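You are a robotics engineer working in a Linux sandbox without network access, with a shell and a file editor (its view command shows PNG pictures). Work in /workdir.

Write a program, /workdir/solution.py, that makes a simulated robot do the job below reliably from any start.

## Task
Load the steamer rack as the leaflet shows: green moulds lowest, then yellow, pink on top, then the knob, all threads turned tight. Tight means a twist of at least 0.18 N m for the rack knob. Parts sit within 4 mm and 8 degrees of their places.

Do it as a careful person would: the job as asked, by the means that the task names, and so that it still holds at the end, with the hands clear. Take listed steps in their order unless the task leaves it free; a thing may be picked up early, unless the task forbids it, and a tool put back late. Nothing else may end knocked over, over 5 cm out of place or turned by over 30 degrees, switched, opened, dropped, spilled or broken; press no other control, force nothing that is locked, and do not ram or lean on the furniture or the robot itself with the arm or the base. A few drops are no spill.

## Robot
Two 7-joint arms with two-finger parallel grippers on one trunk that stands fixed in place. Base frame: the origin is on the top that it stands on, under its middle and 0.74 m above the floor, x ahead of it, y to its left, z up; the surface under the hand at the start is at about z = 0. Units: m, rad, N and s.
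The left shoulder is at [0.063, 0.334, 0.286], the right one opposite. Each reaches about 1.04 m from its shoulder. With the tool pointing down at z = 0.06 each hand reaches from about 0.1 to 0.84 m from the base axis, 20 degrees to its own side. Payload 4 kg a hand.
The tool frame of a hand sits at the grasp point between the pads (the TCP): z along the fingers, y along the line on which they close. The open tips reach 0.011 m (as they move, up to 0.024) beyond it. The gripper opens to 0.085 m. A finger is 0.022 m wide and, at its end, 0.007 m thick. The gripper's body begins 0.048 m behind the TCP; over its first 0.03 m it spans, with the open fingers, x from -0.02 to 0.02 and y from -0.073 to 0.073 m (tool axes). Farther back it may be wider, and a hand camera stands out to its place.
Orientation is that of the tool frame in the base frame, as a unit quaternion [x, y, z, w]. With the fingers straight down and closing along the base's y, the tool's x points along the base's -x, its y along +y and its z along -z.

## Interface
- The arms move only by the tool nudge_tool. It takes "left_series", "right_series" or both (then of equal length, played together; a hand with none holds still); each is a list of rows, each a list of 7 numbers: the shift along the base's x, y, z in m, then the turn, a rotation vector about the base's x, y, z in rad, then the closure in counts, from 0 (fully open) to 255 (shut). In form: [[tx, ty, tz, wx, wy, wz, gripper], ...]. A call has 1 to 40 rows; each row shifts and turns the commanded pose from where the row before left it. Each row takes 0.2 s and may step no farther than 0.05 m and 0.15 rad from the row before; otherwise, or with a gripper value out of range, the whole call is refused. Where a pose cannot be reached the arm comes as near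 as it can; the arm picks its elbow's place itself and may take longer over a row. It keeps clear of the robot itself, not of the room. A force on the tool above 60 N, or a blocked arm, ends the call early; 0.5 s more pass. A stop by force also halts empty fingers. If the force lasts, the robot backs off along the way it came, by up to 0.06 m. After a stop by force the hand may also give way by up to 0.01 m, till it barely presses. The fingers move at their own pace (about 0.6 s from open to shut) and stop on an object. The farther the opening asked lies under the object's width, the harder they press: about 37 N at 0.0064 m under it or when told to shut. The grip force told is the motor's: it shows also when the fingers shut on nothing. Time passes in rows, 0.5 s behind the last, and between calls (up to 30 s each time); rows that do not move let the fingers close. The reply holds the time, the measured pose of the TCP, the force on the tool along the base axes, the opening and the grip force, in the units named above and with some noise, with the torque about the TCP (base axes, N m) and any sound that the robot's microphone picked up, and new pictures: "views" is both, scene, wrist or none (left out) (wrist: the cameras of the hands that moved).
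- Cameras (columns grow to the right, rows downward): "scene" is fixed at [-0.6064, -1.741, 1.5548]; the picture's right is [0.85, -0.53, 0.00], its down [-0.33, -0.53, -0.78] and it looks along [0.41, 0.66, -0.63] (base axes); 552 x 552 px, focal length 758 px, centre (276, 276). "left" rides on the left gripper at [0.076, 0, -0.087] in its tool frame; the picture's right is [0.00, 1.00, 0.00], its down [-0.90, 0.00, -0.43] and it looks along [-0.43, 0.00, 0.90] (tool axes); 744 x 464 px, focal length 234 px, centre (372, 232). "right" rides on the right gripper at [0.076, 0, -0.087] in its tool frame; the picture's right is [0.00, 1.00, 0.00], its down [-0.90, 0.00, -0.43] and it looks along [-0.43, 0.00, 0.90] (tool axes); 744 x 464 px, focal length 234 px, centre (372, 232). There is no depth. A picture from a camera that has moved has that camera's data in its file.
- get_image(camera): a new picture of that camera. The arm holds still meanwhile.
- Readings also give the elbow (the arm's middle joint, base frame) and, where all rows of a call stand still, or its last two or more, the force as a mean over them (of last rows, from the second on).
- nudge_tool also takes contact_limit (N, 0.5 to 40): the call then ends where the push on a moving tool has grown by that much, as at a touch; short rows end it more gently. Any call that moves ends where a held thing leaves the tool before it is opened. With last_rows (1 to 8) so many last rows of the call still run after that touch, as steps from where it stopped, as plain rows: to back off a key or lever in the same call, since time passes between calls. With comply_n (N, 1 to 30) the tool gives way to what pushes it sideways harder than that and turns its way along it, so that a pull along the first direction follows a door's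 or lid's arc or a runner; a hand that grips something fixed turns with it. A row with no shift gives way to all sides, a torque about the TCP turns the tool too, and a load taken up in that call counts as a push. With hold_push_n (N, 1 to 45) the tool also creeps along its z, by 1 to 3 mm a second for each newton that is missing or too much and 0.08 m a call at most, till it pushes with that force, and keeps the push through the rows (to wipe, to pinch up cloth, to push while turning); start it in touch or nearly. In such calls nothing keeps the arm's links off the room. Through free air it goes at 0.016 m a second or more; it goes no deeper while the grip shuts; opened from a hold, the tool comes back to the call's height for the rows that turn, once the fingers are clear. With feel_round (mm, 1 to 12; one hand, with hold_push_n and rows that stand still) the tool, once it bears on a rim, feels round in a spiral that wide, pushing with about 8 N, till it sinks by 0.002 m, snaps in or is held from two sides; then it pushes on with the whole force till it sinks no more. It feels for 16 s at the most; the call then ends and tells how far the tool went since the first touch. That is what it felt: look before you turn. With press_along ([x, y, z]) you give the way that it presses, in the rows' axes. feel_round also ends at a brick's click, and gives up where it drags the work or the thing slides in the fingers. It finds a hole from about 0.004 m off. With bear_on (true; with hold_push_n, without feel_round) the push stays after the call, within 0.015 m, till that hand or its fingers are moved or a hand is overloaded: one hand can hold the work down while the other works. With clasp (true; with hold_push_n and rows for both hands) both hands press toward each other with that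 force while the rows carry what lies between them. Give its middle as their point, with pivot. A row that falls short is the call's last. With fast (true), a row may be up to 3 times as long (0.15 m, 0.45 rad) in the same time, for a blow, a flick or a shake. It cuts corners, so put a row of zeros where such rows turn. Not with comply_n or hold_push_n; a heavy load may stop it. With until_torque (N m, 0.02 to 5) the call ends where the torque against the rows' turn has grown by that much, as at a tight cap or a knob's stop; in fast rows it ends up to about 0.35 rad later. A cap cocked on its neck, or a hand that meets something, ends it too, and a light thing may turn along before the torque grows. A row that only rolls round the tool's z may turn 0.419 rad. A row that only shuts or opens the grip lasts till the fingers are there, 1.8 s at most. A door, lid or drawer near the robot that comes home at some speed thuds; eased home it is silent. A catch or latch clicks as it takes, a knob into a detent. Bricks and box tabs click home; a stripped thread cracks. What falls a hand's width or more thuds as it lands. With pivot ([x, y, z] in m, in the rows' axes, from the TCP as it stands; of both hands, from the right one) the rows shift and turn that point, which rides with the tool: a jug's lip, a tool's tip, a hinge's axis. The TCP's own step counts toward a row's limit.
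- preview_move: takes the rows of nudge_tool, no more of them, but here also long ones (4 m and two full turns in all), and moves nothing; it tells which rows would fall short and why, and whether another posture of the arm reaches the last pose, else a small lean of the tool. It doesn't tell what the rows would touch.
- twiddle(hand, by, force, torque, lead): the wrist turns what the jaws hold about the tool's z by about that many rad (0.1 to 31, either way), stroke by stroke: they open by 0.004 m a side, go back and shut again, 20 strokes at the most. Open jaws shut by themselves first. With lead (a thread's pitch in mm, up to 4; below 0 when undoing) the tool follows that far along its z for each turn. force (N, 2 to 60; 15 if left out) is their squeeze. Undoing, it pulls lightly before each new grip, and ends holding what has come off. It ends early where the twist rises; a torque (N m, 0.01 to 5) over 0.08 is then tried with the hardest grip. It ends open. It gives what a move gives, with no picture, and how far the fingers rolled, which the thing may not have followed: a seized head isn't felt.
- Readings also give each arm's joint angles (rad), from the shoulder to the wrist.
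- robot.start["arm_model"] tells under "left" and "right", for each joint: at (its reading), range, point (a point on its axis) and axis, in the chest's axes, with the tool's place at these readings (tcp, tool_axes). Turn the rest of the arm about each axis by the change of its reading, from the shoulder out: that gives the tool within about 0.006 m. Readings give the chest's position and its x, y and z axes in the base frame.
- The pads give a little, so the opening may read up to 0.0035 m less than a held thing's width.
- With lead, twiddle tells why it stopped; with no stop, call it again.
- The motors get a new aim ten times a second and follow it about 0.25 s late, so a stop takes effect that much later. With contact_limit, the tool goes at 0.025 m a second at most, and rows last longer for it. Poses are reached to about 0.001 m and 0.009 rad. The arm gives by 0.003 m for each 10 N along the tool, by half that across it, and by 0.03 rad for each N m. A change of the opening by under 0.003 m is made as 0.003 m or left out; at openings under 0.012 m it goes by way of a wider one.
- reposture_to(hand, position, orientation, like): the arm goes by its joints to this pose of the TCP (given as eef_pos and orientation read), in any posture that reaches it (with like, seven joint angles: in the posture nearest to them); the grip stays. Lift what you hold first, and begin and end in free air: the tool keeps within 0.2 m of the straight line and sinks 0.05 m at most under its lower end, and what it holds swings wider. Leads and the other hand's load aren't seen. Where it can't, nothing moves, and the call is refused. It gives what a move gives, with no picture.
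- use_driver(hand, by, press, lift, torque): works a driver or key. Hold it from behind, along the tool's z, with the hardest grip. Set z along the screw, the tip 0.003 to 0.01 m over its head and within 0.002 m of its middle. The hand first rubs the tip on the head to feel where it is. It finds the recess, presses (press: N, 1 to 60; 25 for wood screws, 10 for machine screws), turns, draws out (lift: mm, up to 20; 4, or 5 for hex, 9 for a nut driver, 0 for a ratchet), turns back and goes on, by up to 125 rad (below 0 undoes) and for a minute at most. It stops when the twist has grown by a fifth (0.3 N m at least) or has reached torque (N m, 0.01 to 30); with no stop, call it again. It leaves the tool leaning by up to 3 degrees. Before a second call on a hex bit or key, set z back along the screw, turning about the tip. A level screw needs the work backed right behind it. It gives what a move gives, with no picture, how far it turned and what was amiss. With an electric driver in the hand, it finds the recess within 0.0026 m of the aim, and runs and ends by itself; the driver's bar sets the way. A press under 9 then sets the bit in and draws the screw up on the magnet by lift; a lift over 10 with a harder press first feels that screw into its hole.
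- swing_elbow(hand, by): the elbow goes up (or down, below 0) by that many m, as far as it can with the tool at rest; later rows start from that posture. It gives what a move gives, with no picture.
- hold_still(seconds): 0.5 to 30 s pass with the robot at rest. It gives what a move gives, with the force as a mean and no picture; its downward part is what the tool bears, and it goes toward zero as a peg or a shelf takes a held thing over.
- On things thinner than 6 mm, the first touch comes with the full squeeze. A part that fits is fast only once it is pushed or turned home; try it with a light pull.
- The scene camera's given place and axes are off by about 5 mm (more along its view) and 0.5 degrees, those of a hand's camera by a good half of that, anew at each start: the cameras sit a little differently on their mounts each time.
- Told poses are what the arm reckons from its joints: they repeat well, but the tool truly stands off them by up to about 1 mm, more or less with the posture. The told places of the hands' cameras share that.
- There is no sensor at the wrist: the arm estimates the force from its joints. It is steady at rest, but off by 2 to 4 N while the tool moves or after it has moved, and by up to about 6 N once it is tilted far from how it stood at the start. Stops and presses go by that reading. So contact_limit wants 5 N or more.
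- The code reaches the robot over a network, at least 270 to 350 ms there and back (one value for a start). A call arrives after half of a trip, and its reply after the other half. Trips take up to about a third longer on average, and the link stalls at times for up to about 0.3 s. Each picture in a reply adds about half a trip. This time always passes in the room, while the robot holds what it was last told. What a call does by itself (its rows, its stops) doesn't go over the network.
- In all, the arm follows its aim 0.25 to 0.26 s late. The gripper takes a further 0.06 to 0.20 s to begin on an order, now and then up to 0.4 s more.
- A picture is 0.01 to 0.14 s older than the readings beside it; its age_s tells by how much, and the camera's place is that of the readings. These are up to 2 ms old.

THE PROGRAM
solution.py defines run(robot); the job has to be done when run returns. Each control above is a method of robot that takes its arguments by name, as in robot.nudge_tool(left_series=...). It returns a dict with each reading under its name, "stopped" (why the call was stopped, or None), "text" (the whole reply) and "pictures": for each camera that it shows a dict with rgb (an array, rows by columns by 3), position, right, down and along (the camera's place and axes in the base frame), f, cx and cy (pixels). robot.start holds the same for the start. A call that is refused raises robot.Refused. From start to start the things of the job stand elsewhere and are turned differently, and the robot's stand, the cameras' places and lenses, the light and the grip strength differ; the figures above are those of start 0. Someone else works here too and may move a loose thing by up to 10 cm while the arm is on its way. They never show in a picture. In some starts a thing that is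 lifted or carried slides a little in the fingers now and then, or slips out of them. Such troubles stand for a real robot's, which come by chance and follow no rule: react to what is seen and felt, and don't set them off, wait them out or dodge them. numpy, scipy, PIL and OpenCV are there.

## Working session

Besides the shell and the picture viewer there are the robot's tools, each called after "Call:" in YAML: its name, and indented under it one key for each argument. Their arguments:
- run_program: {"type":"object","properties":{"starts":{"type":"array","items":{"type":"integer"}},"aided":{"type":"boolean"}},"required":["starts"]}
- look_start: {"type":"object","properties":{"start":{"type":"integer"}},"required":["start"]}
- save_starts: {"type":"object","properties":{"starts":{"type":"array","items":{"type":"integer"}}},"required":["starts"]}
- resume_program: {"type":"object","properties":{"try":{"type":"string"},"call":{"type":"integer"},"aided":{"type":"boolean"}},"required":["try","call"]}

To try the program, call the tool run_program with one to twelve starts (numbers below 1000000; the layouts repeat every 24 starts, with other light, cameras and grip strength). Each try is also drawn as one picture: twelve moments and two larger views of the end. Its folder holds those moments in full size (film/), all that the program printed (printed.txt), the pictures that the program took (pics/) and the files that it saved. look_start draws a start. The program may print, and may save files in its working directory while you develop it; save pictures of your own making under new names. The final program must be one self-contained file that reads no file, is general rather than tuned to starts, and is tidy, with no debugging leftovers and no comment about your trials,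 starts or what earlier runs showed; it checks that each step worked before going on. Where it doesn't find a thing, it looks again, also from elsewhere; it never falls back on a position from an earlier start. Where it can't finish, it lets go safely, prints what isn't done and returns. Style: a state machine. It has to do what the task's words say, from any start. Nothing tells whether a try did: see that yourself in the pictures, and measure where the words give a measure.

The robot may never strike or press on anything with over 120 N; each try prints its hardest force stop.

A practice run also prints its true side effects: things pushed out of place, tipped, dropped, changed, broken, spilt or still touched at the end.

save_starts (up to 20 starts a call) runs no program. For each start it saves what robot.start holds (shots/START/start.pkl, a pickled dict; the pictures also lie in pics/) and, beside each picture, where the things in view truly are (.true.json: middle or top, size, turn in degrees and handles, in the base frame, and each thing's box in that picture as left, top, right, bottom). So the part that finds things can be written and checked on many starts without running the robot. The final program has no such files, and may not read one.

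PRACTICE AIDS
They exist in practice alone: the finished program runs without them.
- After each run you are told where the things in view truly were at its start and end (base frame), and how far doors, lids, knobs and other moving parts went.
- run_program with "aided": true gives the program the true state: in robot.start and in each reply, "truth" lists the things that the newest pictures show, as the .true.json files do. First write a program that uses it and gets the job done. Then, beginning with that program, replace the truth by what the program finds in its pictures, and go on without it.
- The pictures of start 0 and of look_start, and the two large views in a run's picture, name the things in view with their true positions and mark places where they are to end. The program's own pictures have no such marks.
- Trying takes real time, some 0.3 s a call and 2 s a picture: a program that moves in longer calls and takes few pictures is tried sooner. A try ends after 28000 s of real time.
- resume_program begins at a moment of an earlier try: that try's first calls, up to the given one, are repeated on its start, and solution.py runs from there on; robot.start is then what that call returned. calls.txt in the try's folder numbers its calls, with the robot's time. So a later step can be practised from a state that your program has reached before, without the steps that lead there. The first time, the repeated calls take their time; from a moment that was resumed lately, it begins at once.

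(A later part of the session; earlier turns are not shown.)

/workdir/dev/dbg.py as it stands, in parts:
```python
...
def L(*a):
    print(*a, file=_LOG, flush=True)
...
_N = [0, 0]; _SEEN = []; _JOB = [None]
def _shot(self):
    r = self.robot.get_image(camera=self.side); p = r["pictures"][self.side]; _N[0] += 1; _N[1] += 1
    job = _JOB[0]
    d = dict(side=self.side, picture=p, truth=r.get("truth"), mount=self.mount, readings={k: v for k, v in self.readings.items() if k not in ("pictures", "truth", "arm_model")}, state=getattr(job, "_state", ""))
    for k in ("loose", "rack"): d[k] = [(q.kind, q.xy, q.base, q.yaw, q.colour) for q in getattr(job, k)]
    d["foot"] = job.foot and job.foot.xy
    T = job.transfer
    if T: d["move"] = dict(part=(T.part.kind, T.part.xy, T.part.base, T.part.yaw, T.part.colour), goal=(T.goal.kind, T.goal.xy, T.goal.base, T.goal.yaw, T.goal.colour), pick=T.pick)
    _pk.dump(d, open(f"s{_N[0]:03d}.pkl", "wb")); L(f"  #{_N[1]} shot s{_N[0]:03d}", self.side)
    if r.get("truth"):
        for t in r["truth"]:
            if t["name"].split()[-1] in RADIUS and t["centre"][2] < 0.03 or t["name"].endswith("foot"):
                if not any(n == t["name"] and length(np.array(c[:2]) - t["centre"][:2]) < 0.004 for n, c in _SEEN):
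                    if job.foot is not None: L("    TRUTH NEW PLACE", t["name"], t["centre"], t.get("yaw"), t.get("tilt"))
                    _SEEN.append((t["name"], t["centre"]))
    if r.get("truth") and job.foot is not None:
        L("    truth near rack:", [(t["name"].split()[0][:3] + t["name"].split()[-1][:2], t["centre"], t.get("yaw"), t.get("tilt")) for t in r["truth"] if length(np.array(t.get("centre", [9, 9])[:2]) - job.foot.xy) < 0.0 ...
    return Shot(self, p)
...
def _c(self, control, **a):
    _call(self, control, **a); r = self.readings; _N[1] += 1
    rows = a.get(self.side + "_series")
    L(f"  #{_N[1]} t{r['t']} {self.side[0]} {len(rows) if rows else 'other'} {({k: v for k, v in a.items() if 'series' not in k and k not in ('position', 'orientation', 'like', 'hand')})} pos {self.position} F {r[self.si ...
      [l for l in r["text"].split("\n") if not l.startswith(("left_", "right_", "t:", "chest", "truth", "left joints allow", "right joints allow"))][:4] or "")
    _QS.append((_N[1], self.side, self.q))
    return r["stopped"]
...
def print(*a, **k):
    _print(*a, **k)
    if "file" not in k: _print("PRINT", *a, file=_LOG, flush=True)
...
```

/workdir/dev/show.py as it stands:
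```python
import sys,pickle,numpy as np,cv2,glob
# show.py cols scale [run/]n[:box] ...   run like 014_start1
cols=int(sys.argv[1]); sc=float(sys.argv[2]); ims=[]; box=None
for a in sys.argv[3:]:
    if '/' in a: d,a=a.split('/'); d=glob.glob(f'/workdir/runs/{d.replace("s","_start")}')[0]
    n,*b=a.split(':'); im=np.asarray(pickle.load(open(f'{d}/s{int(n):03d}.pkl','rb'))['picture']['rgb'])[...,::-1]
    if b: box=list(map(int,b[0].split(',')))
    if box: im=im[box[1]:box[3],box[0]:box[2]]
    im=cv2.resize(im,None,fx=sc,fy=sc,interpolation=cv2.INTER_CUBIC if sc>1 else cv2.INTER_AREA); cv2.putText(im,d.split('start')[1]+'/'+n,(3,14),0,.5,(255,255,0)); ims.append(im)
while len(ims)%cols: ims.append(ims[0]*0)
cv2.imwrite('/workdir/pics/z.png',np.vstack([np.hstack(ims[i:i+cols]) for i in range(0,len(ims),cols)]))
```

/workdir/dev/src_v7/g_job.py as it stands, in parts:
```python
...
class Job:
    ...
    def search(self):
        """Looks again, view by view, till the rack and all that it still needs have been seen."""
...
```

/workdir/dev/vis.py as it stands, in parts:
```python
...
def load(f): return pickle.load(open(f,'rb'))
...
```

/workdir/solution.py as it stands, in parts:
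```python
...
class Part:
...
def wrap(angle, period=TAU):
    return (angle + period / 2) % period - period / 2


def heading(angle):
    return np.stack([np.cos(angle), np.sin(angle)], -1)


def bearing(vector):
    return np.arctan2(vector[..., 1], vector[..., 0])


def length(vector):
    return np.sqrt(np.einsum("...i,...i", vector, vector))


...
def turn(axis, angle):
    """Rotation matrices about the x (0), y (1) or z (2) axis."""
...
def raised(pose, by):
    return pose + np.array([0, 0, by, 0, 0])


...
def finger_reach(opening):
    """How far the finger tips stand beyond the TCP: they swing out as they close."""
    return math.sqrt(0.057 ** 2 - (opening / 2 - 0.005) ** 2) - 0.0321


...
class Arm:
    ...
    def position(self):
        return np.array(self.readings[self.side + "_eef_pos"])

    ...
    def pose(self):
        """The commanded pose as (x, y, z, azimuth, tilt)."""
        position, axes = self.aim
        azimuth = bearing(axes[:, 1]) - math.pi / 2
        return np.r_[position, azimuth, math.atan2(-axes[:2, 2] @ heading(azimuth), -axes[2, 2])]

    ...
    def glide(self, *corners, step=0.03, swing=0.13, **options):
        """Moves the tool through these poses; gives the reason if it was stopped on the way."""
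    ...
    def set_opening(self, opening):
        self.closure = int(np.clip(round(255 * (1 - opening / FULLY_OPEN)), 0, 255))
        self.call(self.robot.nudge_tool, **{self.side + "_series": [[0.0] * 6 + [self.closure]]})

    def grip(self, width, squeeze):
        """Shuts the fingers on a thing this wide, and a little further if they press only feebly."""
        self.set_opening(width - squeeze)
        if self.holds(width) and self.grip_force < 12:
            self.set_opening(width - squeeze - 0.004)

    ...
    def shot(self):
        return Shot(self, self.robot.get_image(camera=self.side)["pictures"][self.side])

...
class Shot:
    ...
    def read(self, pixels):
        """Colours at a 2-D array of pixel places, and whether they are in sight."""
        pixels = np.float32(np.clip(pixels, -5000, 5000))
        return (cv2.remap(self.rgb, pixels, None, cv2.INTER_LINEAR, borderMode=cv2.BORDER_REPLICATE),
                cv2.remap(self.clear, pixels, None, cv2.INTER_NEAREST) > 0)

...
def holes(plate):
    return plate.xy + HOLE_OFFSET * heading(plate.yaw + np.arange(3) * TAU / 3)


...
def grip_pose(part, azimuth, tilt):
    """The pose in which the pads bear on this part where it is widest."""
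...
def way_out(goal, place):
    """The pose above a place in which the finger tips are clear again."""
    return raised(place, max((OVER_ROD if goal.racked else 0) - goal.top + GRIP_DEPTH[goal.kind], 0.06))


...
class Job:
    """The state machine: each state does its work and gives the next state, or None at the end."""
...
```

```bash
cd /workdir; export OMP_NUM_THREADS=1; python3 - <<'EOF'
import pickle,re,numpy as np
rows=pickle.load(open('/tmp/jolt.pkl','rb'))
z=np.array([float(re.search(r' z(-?[\d.]+)',r[1]).group(1)) for r in rows]); dy=np.array([r[0] for r in rows]); num=np.array([r[3] for r in rows])
hand=np.array([float(re.search(r'hand (\d+)',r[1]).group(1)) for r in rows]); stop=np.array(['STOP' in r[1] for r in rows])
for n in (1,2,3):
    for a,b in((-9,-1.5),(-1.5,-.5),(-.5,.5),(.5,1.5),(1.5,9)):
        m=(num==n)&(z>=a)&(z<b); print(n,a,b,m.sum(),'jolt>=3:',(dy[m]>=3).sum(),'>=5:',(dy[m]>=5).sum(),'stops',stop[m].sum())
for h in (10,20,30,40,50): m=hand==h; print(h,m.sum(),(dy[m]>=3).sum(),stop[m].sum())
for r in rows:
    if float(re.search(r' z(-?[\d.]+)',r[1]).group(1))>=1.2 or float(re.search(r' z(-?[\d.]+)',r[1]).group(1))<-3: print(r[1])
EOF
```

```text
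1 -9 -1.5 4 jolt>=3: 0 >=5: 0 stops 1
1 -1.5 -0.5 40 jolt>=3: 1 >=5: 1 stops 1
1 -0.5 0.5 85 jolt>=3: 0 >=5: 0 stops 0
1 0.5 1.5 16 jolt>=3: 0 >=5: 0 stops 0
1 1.5 9 6 jolt>=3: 0 >=5: 0 stops 1
2 -9 -1.5 2 jolt>=3: 1 >=5: 1 stops 0
2 -1.5 -0.5 19 jolt>=3: 1 >=5: 0 stops 0
2 -0.5 0.5 91 jolt>=3: 8 >=5: 3 stops 0
2 0.5 1.5 30 jolt>=3: 1 >=5: 0 stops 0
2 1.5 9 10 jolt>=3: 3 >=5: 3 stops 0
3 -9 -1.5 3 jolt>=3: 1 >=5: 0 stops 2
3 -1.5 -0.5 18 jolt>=3: 2 >=5: 1 stops 3
3 -0.5 0.5 87 jolt>=3: 2 >=5: 2 stops 3
3 0.5 1.5 25 jolt>=3: 1 >=5: 0 stops 0
3 1.5 9 16 jolt>=3: 0 >=5: 0 stops 0
10 254 14 6
20 60 2 0
30 59 3 1
40 57 1 1
50 22 1 3
/024_start25/33 yel3 dyaw     0 ptilt 0->0 mt [0, 0]->[0, 0, 0] err r-0.8 t-0.1 z1.4 htilt 0 hand 30 relaz -22 dF [ 0.3  0.1 -1. ] 
/024_start26/39 yel3 dyaw     0 ptilt 1->0 mt [1, 1]->[0, 0, 0] err r1.7 t1.9 z2.2 htilt 0 hand 10 relaz -152 dF [ 0.1 -0.2 -0.6] 
/024_start28/36 yel3 dyaw     0 ptilt 0->0 mt [0, 0]->[0, 0, 0] err r1.0 t1.0 z1.5 htilt 0 hand 10 relaz -161 dF [ 0.  -0.1 -0.4] 
/024_start45/35 yel3 dyaw     0 ptilt 1->0 mt [1, 1]->[0, 0, 0] err r0.9 t1.2 z1.3 htilt 0 hand 10 relaz -166 dF [ 0.6 -0.2 -0.6] 
/024_start45/47 pin2 dyaw     0 ptilt 0->0 mt [0]->[0, 0] err r-0.8 t0.7 z2.2 htilt 0 hand 10 relaz -46 dF [ 0.3  0.  -0.4] 
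/029_start51/33 yel2 dyaw     0 ptilt 1->0 mt [1]->[0, 0] err r-1.2 t1.5 z2.9 htilt 0 hand 10 relaz -165 dF [ 0.1  0.1 -0.3] 
/029_start54/33 yel2 dyaw     0 ptilt 4->0 mt [4]->[0, 0] err r-1.9 t1.4 z1.3 htilt 1 hand 20 relaz 38 dF [ 0.   0.3 -0.2] 
/029_start57/28 yel1 dyaw     0 ptilt 0->3 mt []->[3] err r-0.8 t0.5 z1.9 htilt 1 hand 10 relaz -15 dF [-0.1 -0.1 -0.3] 
/029_start57/32 yel2 dyaw     0 ptilt 3->1 mt [3]->[1, 1] err r0.2 t0.2 z1.6 htilt 0 hand 10 relaz -30 dF [-0.2 -0.1 -0.5] 
/029_start58/38 yel3 dyaw     0 ptilt 1->0 mt [1, 1]->[0, 0, 0] err r1.0 t-0.8 z1.8 htilt 0 hand 10 relaz -160 dF [ 0.   0.  -0.5] 
/029_start59/35 yel3 dyaw     0 ptilt 0->0 mt [0, 0]->[0, 0, 0] err r-0.0 t-1.0 z2.7 htilt 0 hand 10 relaz -164 dF [ 0.   0.1 -0.3] 
/029_start63/28 yel1 dyaw    -2 ptilt 0->4 mt []->[4] err r-1.0 t-0.3 z1.8 htilt 2 hand 50 relaz 45 dF [-1.3 -1.6  0.8] STOP
/029_start67/27 yel1 dyaw     1 ptilt 0->3 mt []->[3] err r-1.0 t1.4 z1.6 htilt 0 hand 20 relaz -30 dF [ 0.   0.  -0.2] 
/036_start30/39 yel2 dyaw    -8 ptilt 3->0 mt [3]->[0, 0] err r1.3 t1.5 z2.0 htilt 0 hand 10 relaz -171 dF [-0.2  0.2 -0.5] 
/036_start54/14 gre1 dyaw     0 ptilt 0->4 mt []->[4] err r1.5 t-0.4 z-4.0 htilt 1 hand 20 relaz -35 dF [-0.2 -0.2  4.7] 
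/036_start78/39 yel3 dyaw     0 ptilt 0->0 mt [0, 0]->[0, 0, 0] err r1.8 t-1.3 z1.7 htilt 0 hand 10 relaz 156 dF [-0.1  0.  -0.4] 
/037_start70/48 pin2 dyaw    -1 ptilt 3->0 mt [3]->[0, 0] err r-0.9 t-0.1 z3.2 htilt 0 hand 10 relaz -135 dF [-0.8  0.8  1.5] 
/037_start73/28 yel1 dyaw     0 ptilt 0->2 mt []->[2] err r-2.1 t0.6 z3.3 htilt 0 hand 20 relaz 27 dF [-0.2  0.1  0.1] 
/037_start73/34 yel3 dyaw     0 ptilt 0->0 mt [0, 0]->[0, 0, 0] err r-1.6 t0.3 z1.8 htilt 0 hand 50 relaz 48 dF [-0.1 -0.1 -0.4] 
/037_start74/32 yel2 dyaw     1 ptilt 2->1 mt [2]->[1, 1] err r-2.7 t0.3 z1.3 htilt 0 hand 10 relaz -160 dF [-0.2  0.3 -0.3] 
/037_start74/37 yel3 dyaw     0 ptilt 1->0 mt [1, 1]->[0, 0, 0] err r-1.6 t1.1 z1.9 htilt 1 hand 10 relaz 154 dF [-1.2 -2.4  1.4] 
/037_start74/53 pin3 dyaw    -1 ptilt 0->0 mt [0, 0]->[0, 0, 0] err r-0.4 t-1.0 z1.6 htilt 0 hand 10 relaz 34 dF [ 0.   0.  -0.4] 
/037_start79/54 pin3 dyaw     1 ptilt 1->0 mt [1, 1]->[0, 0, 0] err r-0.2 t1.7 z2.0 htilt 0 hand 10 relaz -159 dF [ 0.9 -0.1 -0.3] 
/037_start82/34 yel3 dyaw     0 ptilt 0->0 mt [0, 0]->[0, 0, 0] err r2.4 t-0.8 z3.0 htilt 0 hand 10 relaz 174 dF [ 0.2  0.  -0.4] 
/037_start82/43 pin1 dyaw     0 ptilt 0->1 mt []->[1] err r1.1 t0.0 z2.2 htilt 0 hand 20 relaz 175 dF [-0.1 -0.1 -0.5] 
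/037_start95/30 yel2 dyaw     0 ptilt 1->1 mt [1]->[1, 1] err r1.4 t0.6 z3.2 htilt 0 hand 10 relaz -170 dF [ 0.3 -0.3 -0.2] 
039_start200/50 pin2 dyaw   -20 ptilt 1->0 mt [1]->[0, 0] err r0.4 t1.4 z2.0 htilt 1 hand 10 relaz -134 dF [-0.1  0.6 -0.6] 
039_start201/29 yel1 dyaw     0 ptilt 0->3 mt []->[3] err r-1.3 t-0.3 z1.8 htilt 1 hand 10 relaz -14 dF [ 0.   0.1 -0.4] 
039_start201/35 yel3 dyaw     0 ptilt 0->0 mt [0, 0]->[0, 0, 0] err r-0.4 t-0.9 z2.8 htilt 0 hand 10 relaz 46 dF [ 0.1  0.  -0.3] 
039_start202/34 yel3 dyaw     0 ptilt 0->0 mt [0, 0]->[0, 0, 0] err r1.5 t0.0 z2.7 htilt 0 hand 10 relaz 155 dF [ 2.6 -0.8  1.5] 
039_start205/30 yel2 dyaw     2 ptilt 4->1 mt [4]->[1, 1] err r0.6 t2.9 z1.7 htilt 0 hand 10 relaz -154 dF [ 0.2  0.2 -1.5] 
039_start205/49 pin3 dyaw     0 ptilt 1->0 mt [1, 1]->[0, 0, 0] err r-0.6 t-0.2 z1.6 htilt 1 hand 10 relaz -141 dF [-0.1  0.1 -0.5] 
039_start206/30 yel2 dyaw     0 ptilt 4->1 mt [4]->[1, 1] err r0.5 t1.5 z1.8 htilt 0 hand 10 relaz -165 dF [-0.1 -0.2 -0.4] 
039_start206/33 yel3 dyaw     0 ptilt 1->0 mt [1, 1]->[0, 0, 0] err r1.6 t-0.9 z1.5 htilt 0 hand 10 relaz 45 dF [ 0.   0.  -0.5] 
039_start208/30 yel2 dyaw    -1 ptilt 2->0 mt [2]->[0, 0] err r-1.3 t-2.7 z1.3 htilt 0 hand 10 relaz 151 dF [ 0.1  0.1 -0.3] 
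039_start208/33 yel3 dyaw     0 ptilt 0->0 mt [0, 0]->[0, 0, 0] err r0.6 t-0.2 z2.4 htilt 0 hand 10 relaz -163 dF [-0.6 -0.3 -0.5] 
039_start208/46 pin2 dyaw    -2 ptilt 3->0 mt [3]->[0, 0] err r-2.0 t-1.7 z1.3 htilt 1 hand 10 relaz 138 dF [-0.2 -0.2 -0.2] 
039_start209/52 pin3 dyaw     0 ptilt 0->0 mt [0, 0]->[0, 0, 0] err r-0.1 t1.5 z3.4 htilt 1 hand 10 relaz 42 dF [-1.6  0.2  0.3] 
039_start210/12 gre1 dyaw     0 ptilt 0->1 mt []->[1] err r0.1 t0.5 z1.4 htilt 0 hand 10 relaz -45 dF [ 0.6 -0.9  0.5] 
039_start210/30 yel2 dyaw    10 ptilt 3->0 mt [3]->[29, 0] err r-0.3 t-1.9 z1.9 htilt 0 hand 10 relaz -167 dF [ 0.1 -0.6 -0.7] 
039_start211/44 pin1 dyaw     0 ptilt 0->4 mt []->[4] err r1.3 t0.0 z-3.5 htilt 0 hand 30 relaz -15 dF [-0.4 -0.9  4.2] 
```

```bash
cd /workdir; export OMP_NUM_THREADS=1; rm -f pics/z.png; python3 dev/show.py 3 2.5 024s44/18:272,160,472,360 20 22 037s92/18 20 22
```

```text
(no output)
```

View /workdir/pics/z.png

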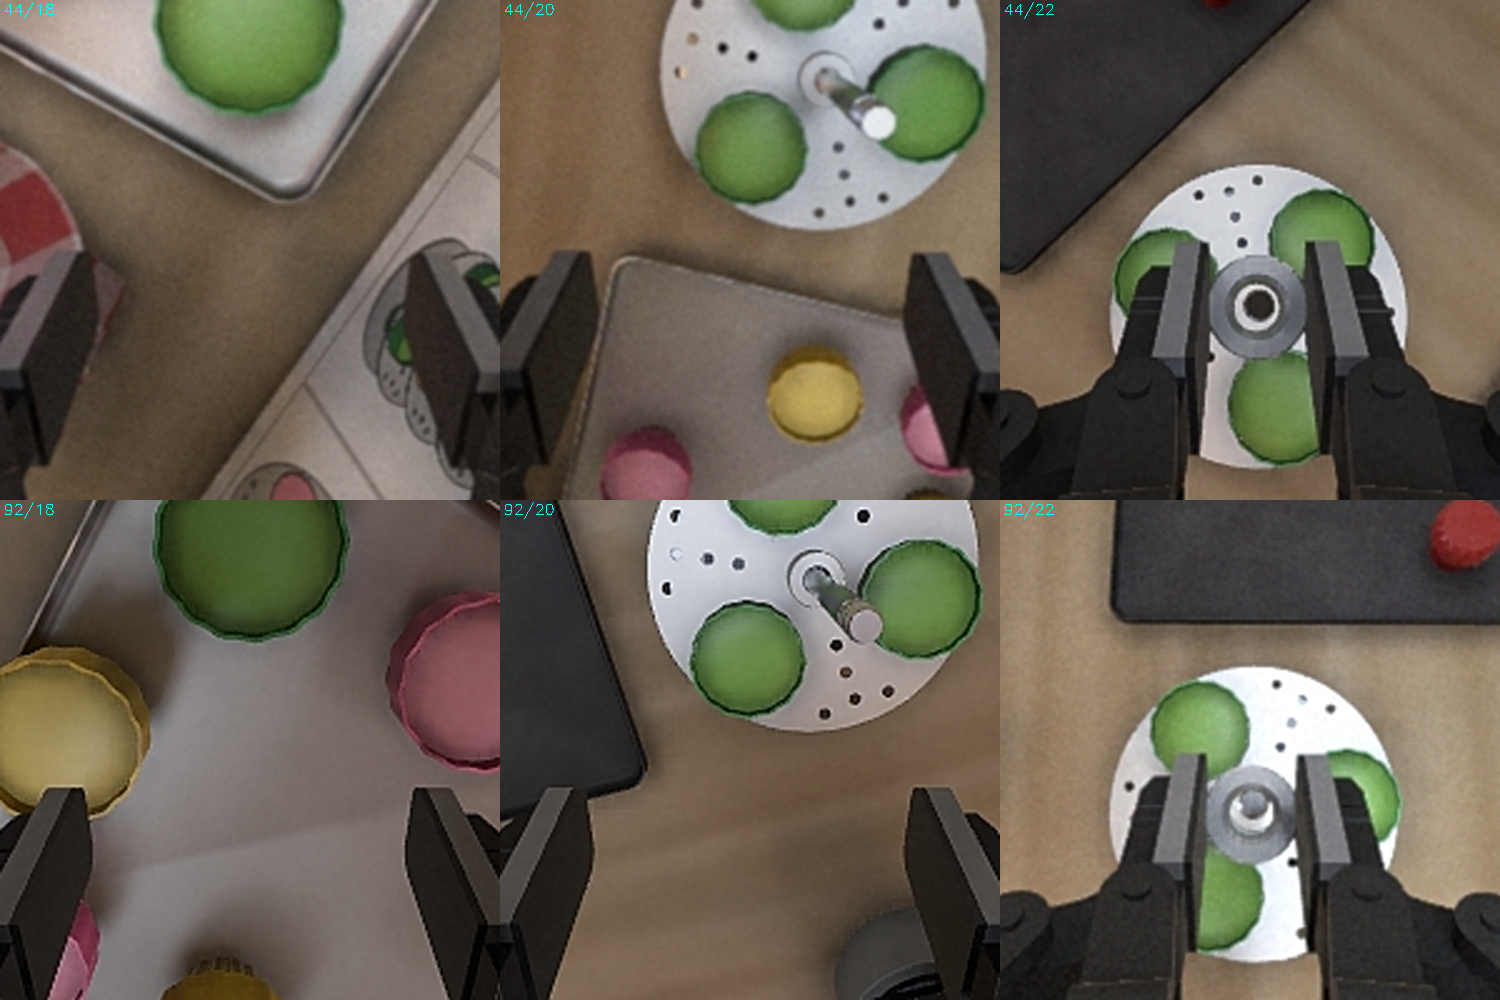

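```bash
cd /workdir; cat > dev/e16.py <<'EOF'

import json as _js
_R = open("exp.txt", "w")
def rec(**k): print(_js.dumps(k, default=lambda a: np.round(a, 4).tolist()), file=_R, flush=True)
def truth(job, save=False):
    arm = job.transfer.arm
    if save:
        arm.shot(); T = _pk.load(open(f"s{_N[0]:03d}.pkl", "rb"))["truth"]
    else: T = job.robot.get_image(camera=arm.side)["truth"]
    near = [t for t in T if "centre" in t and length(np.array(t["centre"][:2]) - job.foot.xy) < .085]
    plate = next(((*t["centre"], t["yaw"], t["tilt"]) for t in near if t["name"].endswith("plate")), None)
    return dict(plate=plate, moulds=[(*t["centre"], t["yaw"], t["tilt"]) for t in near if t["name"].endswith("mould")], n=_N[0] if save else 0)
rng = np.random.default_rng()
def mine(T, xy): return np.array(min(T["moulds"], key=lambda m: length(np.array(m[:2]) - xy)))
def F(arm): return arm.readings[arm.side + "_contact_force"]
def cycles(job, count, number):
    move = job.transfer; arm, goal = move.arm, move.goal
    az, tilt = arm.pose[3:]; arm.set_opening(.068); T = truth(job); off = job.foot.xy - T["plate"][:2]
    a0 = bearing(goal.xy - job.foot.xy); xy = goal.xy
    for k in range(count):
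        m = mine(T, xy); xy = m[:2] + off; spin = wrap(bearing(xy - job.foot.xy) - a0)
        if m[4] > 9 or abs(spin) > .6: break
        deep = rng.uniform(-.002, .001); base = m[2] - .017
        p = grip_pose(replace(goal, xy=xy, base=base + deep), az + spin * .7, tilt)
        arm.move(p); arm.grip(.052, .004)
        err = rng.normal(0, .001, 2); arm.move(raised(p, .01), step=.006); arm.move(raised(p, .035) + np.r_[err, 0, 0, 0])
        A = truth(job)
        if A["plate"]:
            hole = min(holes(Part("plate", np.array(A["plate"][:2]) + off, 0, math.radians(A["plate"][3] + 90))), key=lambda h: length(h - xy))
            if length(hole - xy) > .002: p[:2] += hole - xy; xy = hole; arm.move(raised(p, .035) + np.r_[err, 0, 0, 0])
        dz = rng.uniform(-.003, .003); variant = int(rng.integers(3))
        stop = arm.glide(p + np.r_[err, goal.base - base + dz, 0, 0], contact_limit=8); f1 = F(arm)
        B = truth(job)
        if variant == 1: arm.set_opening(.053)
        if variant == 2: arm.move(raised(arm.pose, max(.001 - dz, 0)))
        arm.set_opening(.068); f2 = F(arm)
        C = truth(job)
        rec(kind="cycle", number=number, tilt=tilt, relaz=wrap(az - a0), deep=deep, err=err, dz=dz, variant=variant, stop=bool(stop), dF=np.array(f1) - f2, before=T, lifted=A, seated=B, released=C, xy=xy - off, grip=arm.grip_force)
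        T = C
    goal.xy = mine(T, xy)[:2] + off
    return az + spin * .7, tilt, off

def cocks(job, az, tilt, off, count):
    move = job.transfer; arm, goal = move.arm, move.goal; xy = goal.xy; T = truth(job); a0 = bearing(xy - job.foot.xy)
    for k in range(count):
        m = mine(T, xy); xy = m[:2] + off; spin = wrap(bearing(xy - job.foot.xy) - a0); a = az + .7 * spin
        if m[4] > 9 or abs(spin) > .7: break
        p = grip_pose(replace(goal, xy=xy, base=goal.base + .002), a, tilt); arm.move(raised(p, arm.pose[2] - p[2])); arm.move(p); arm.grip(.052, .004)
        th = math.radians(rng.choice([6, 9, 12, 16, 20, 26, 32])); lean = th if tilt < .45 else -th
        up = .026 * math.sin(th) + rng.uniform(-.002, .002)
        pivot = np.r_[xy, goal.base + .017]; R = turn(2, a) @ turn(1, lean) @ turn(2, -a)
        q = np.r_[pivot + R @ (p[:3] - pivot) + (0, 0, up), a, tilt + lean]
        arm.move(raised(p, .03)); arm.move(raised(q, .03)); stop = arm.glide(q, contact_limit=6); arm.set_opening(.068)
        arm.move(raised(arm.pose, .04)); arm.move(way_out(goal, p)); C = truth(job, True); m = mine(C, xy); fixed = []
        T = C
        for _ in range(2):
            if mine(T, xy)[4] < 3: break
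            xy2 = min(holes(Part("plate", np.array(T["plate"][:2]) + off, 0, math.radians(T["plate"][3] + 90))), key=lambda h: length(h - xy))
            arm.set_opening(.044); reach = finger_reach(.044)
            t = np.r_[xy2 + (reach * math.sin(tilt) - .011 * math.cos(tilt)) * heading(a), goal.top + reach * math.cos(tilt) + .011 * math.sin(tilt), a, tilt]
            arm.move(raised(t, .04)); s2 = arm.glide(raised(t, -.003), contact_limit=6); z = arm.position[2] - t[2]; f = F(arm)
            arm.move(raised(arm.pose, .006), step=.002); arm.move(way_out(goal, p)); arm.set_opening(.068)
            T = truth(job, True); fixed.append(dict(T=T, stop=bool(s2), z=z, F=f))
        rec(kind="cock", th=math.degrees(lean), up=up, stop=bool(stop), after=C, fixed=fixed, xy=xy - off, tilt=tilt)

_seat = Job.seat
def seat(job):
    nxt = _seat(job); n = len(job.rack)
    if n in (2, 3):
        try:
            r = cycles(job, 18, n)
            if n == 3:
                job.rack.append(job.transfer.goal); cocks(job, *r, 10)
        except Exception as e:
            L(_tb.format_exc()); print("exp", repr(e))
        if n == 3: return None
    return nxt
Job.seat = seat
EOF
cat src/*.py dev/dbg.py dev/e16.py > solution.py; python3 -c "import ast;ast.parse(open('solution.py').read())"
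```

```text
(no output)
```

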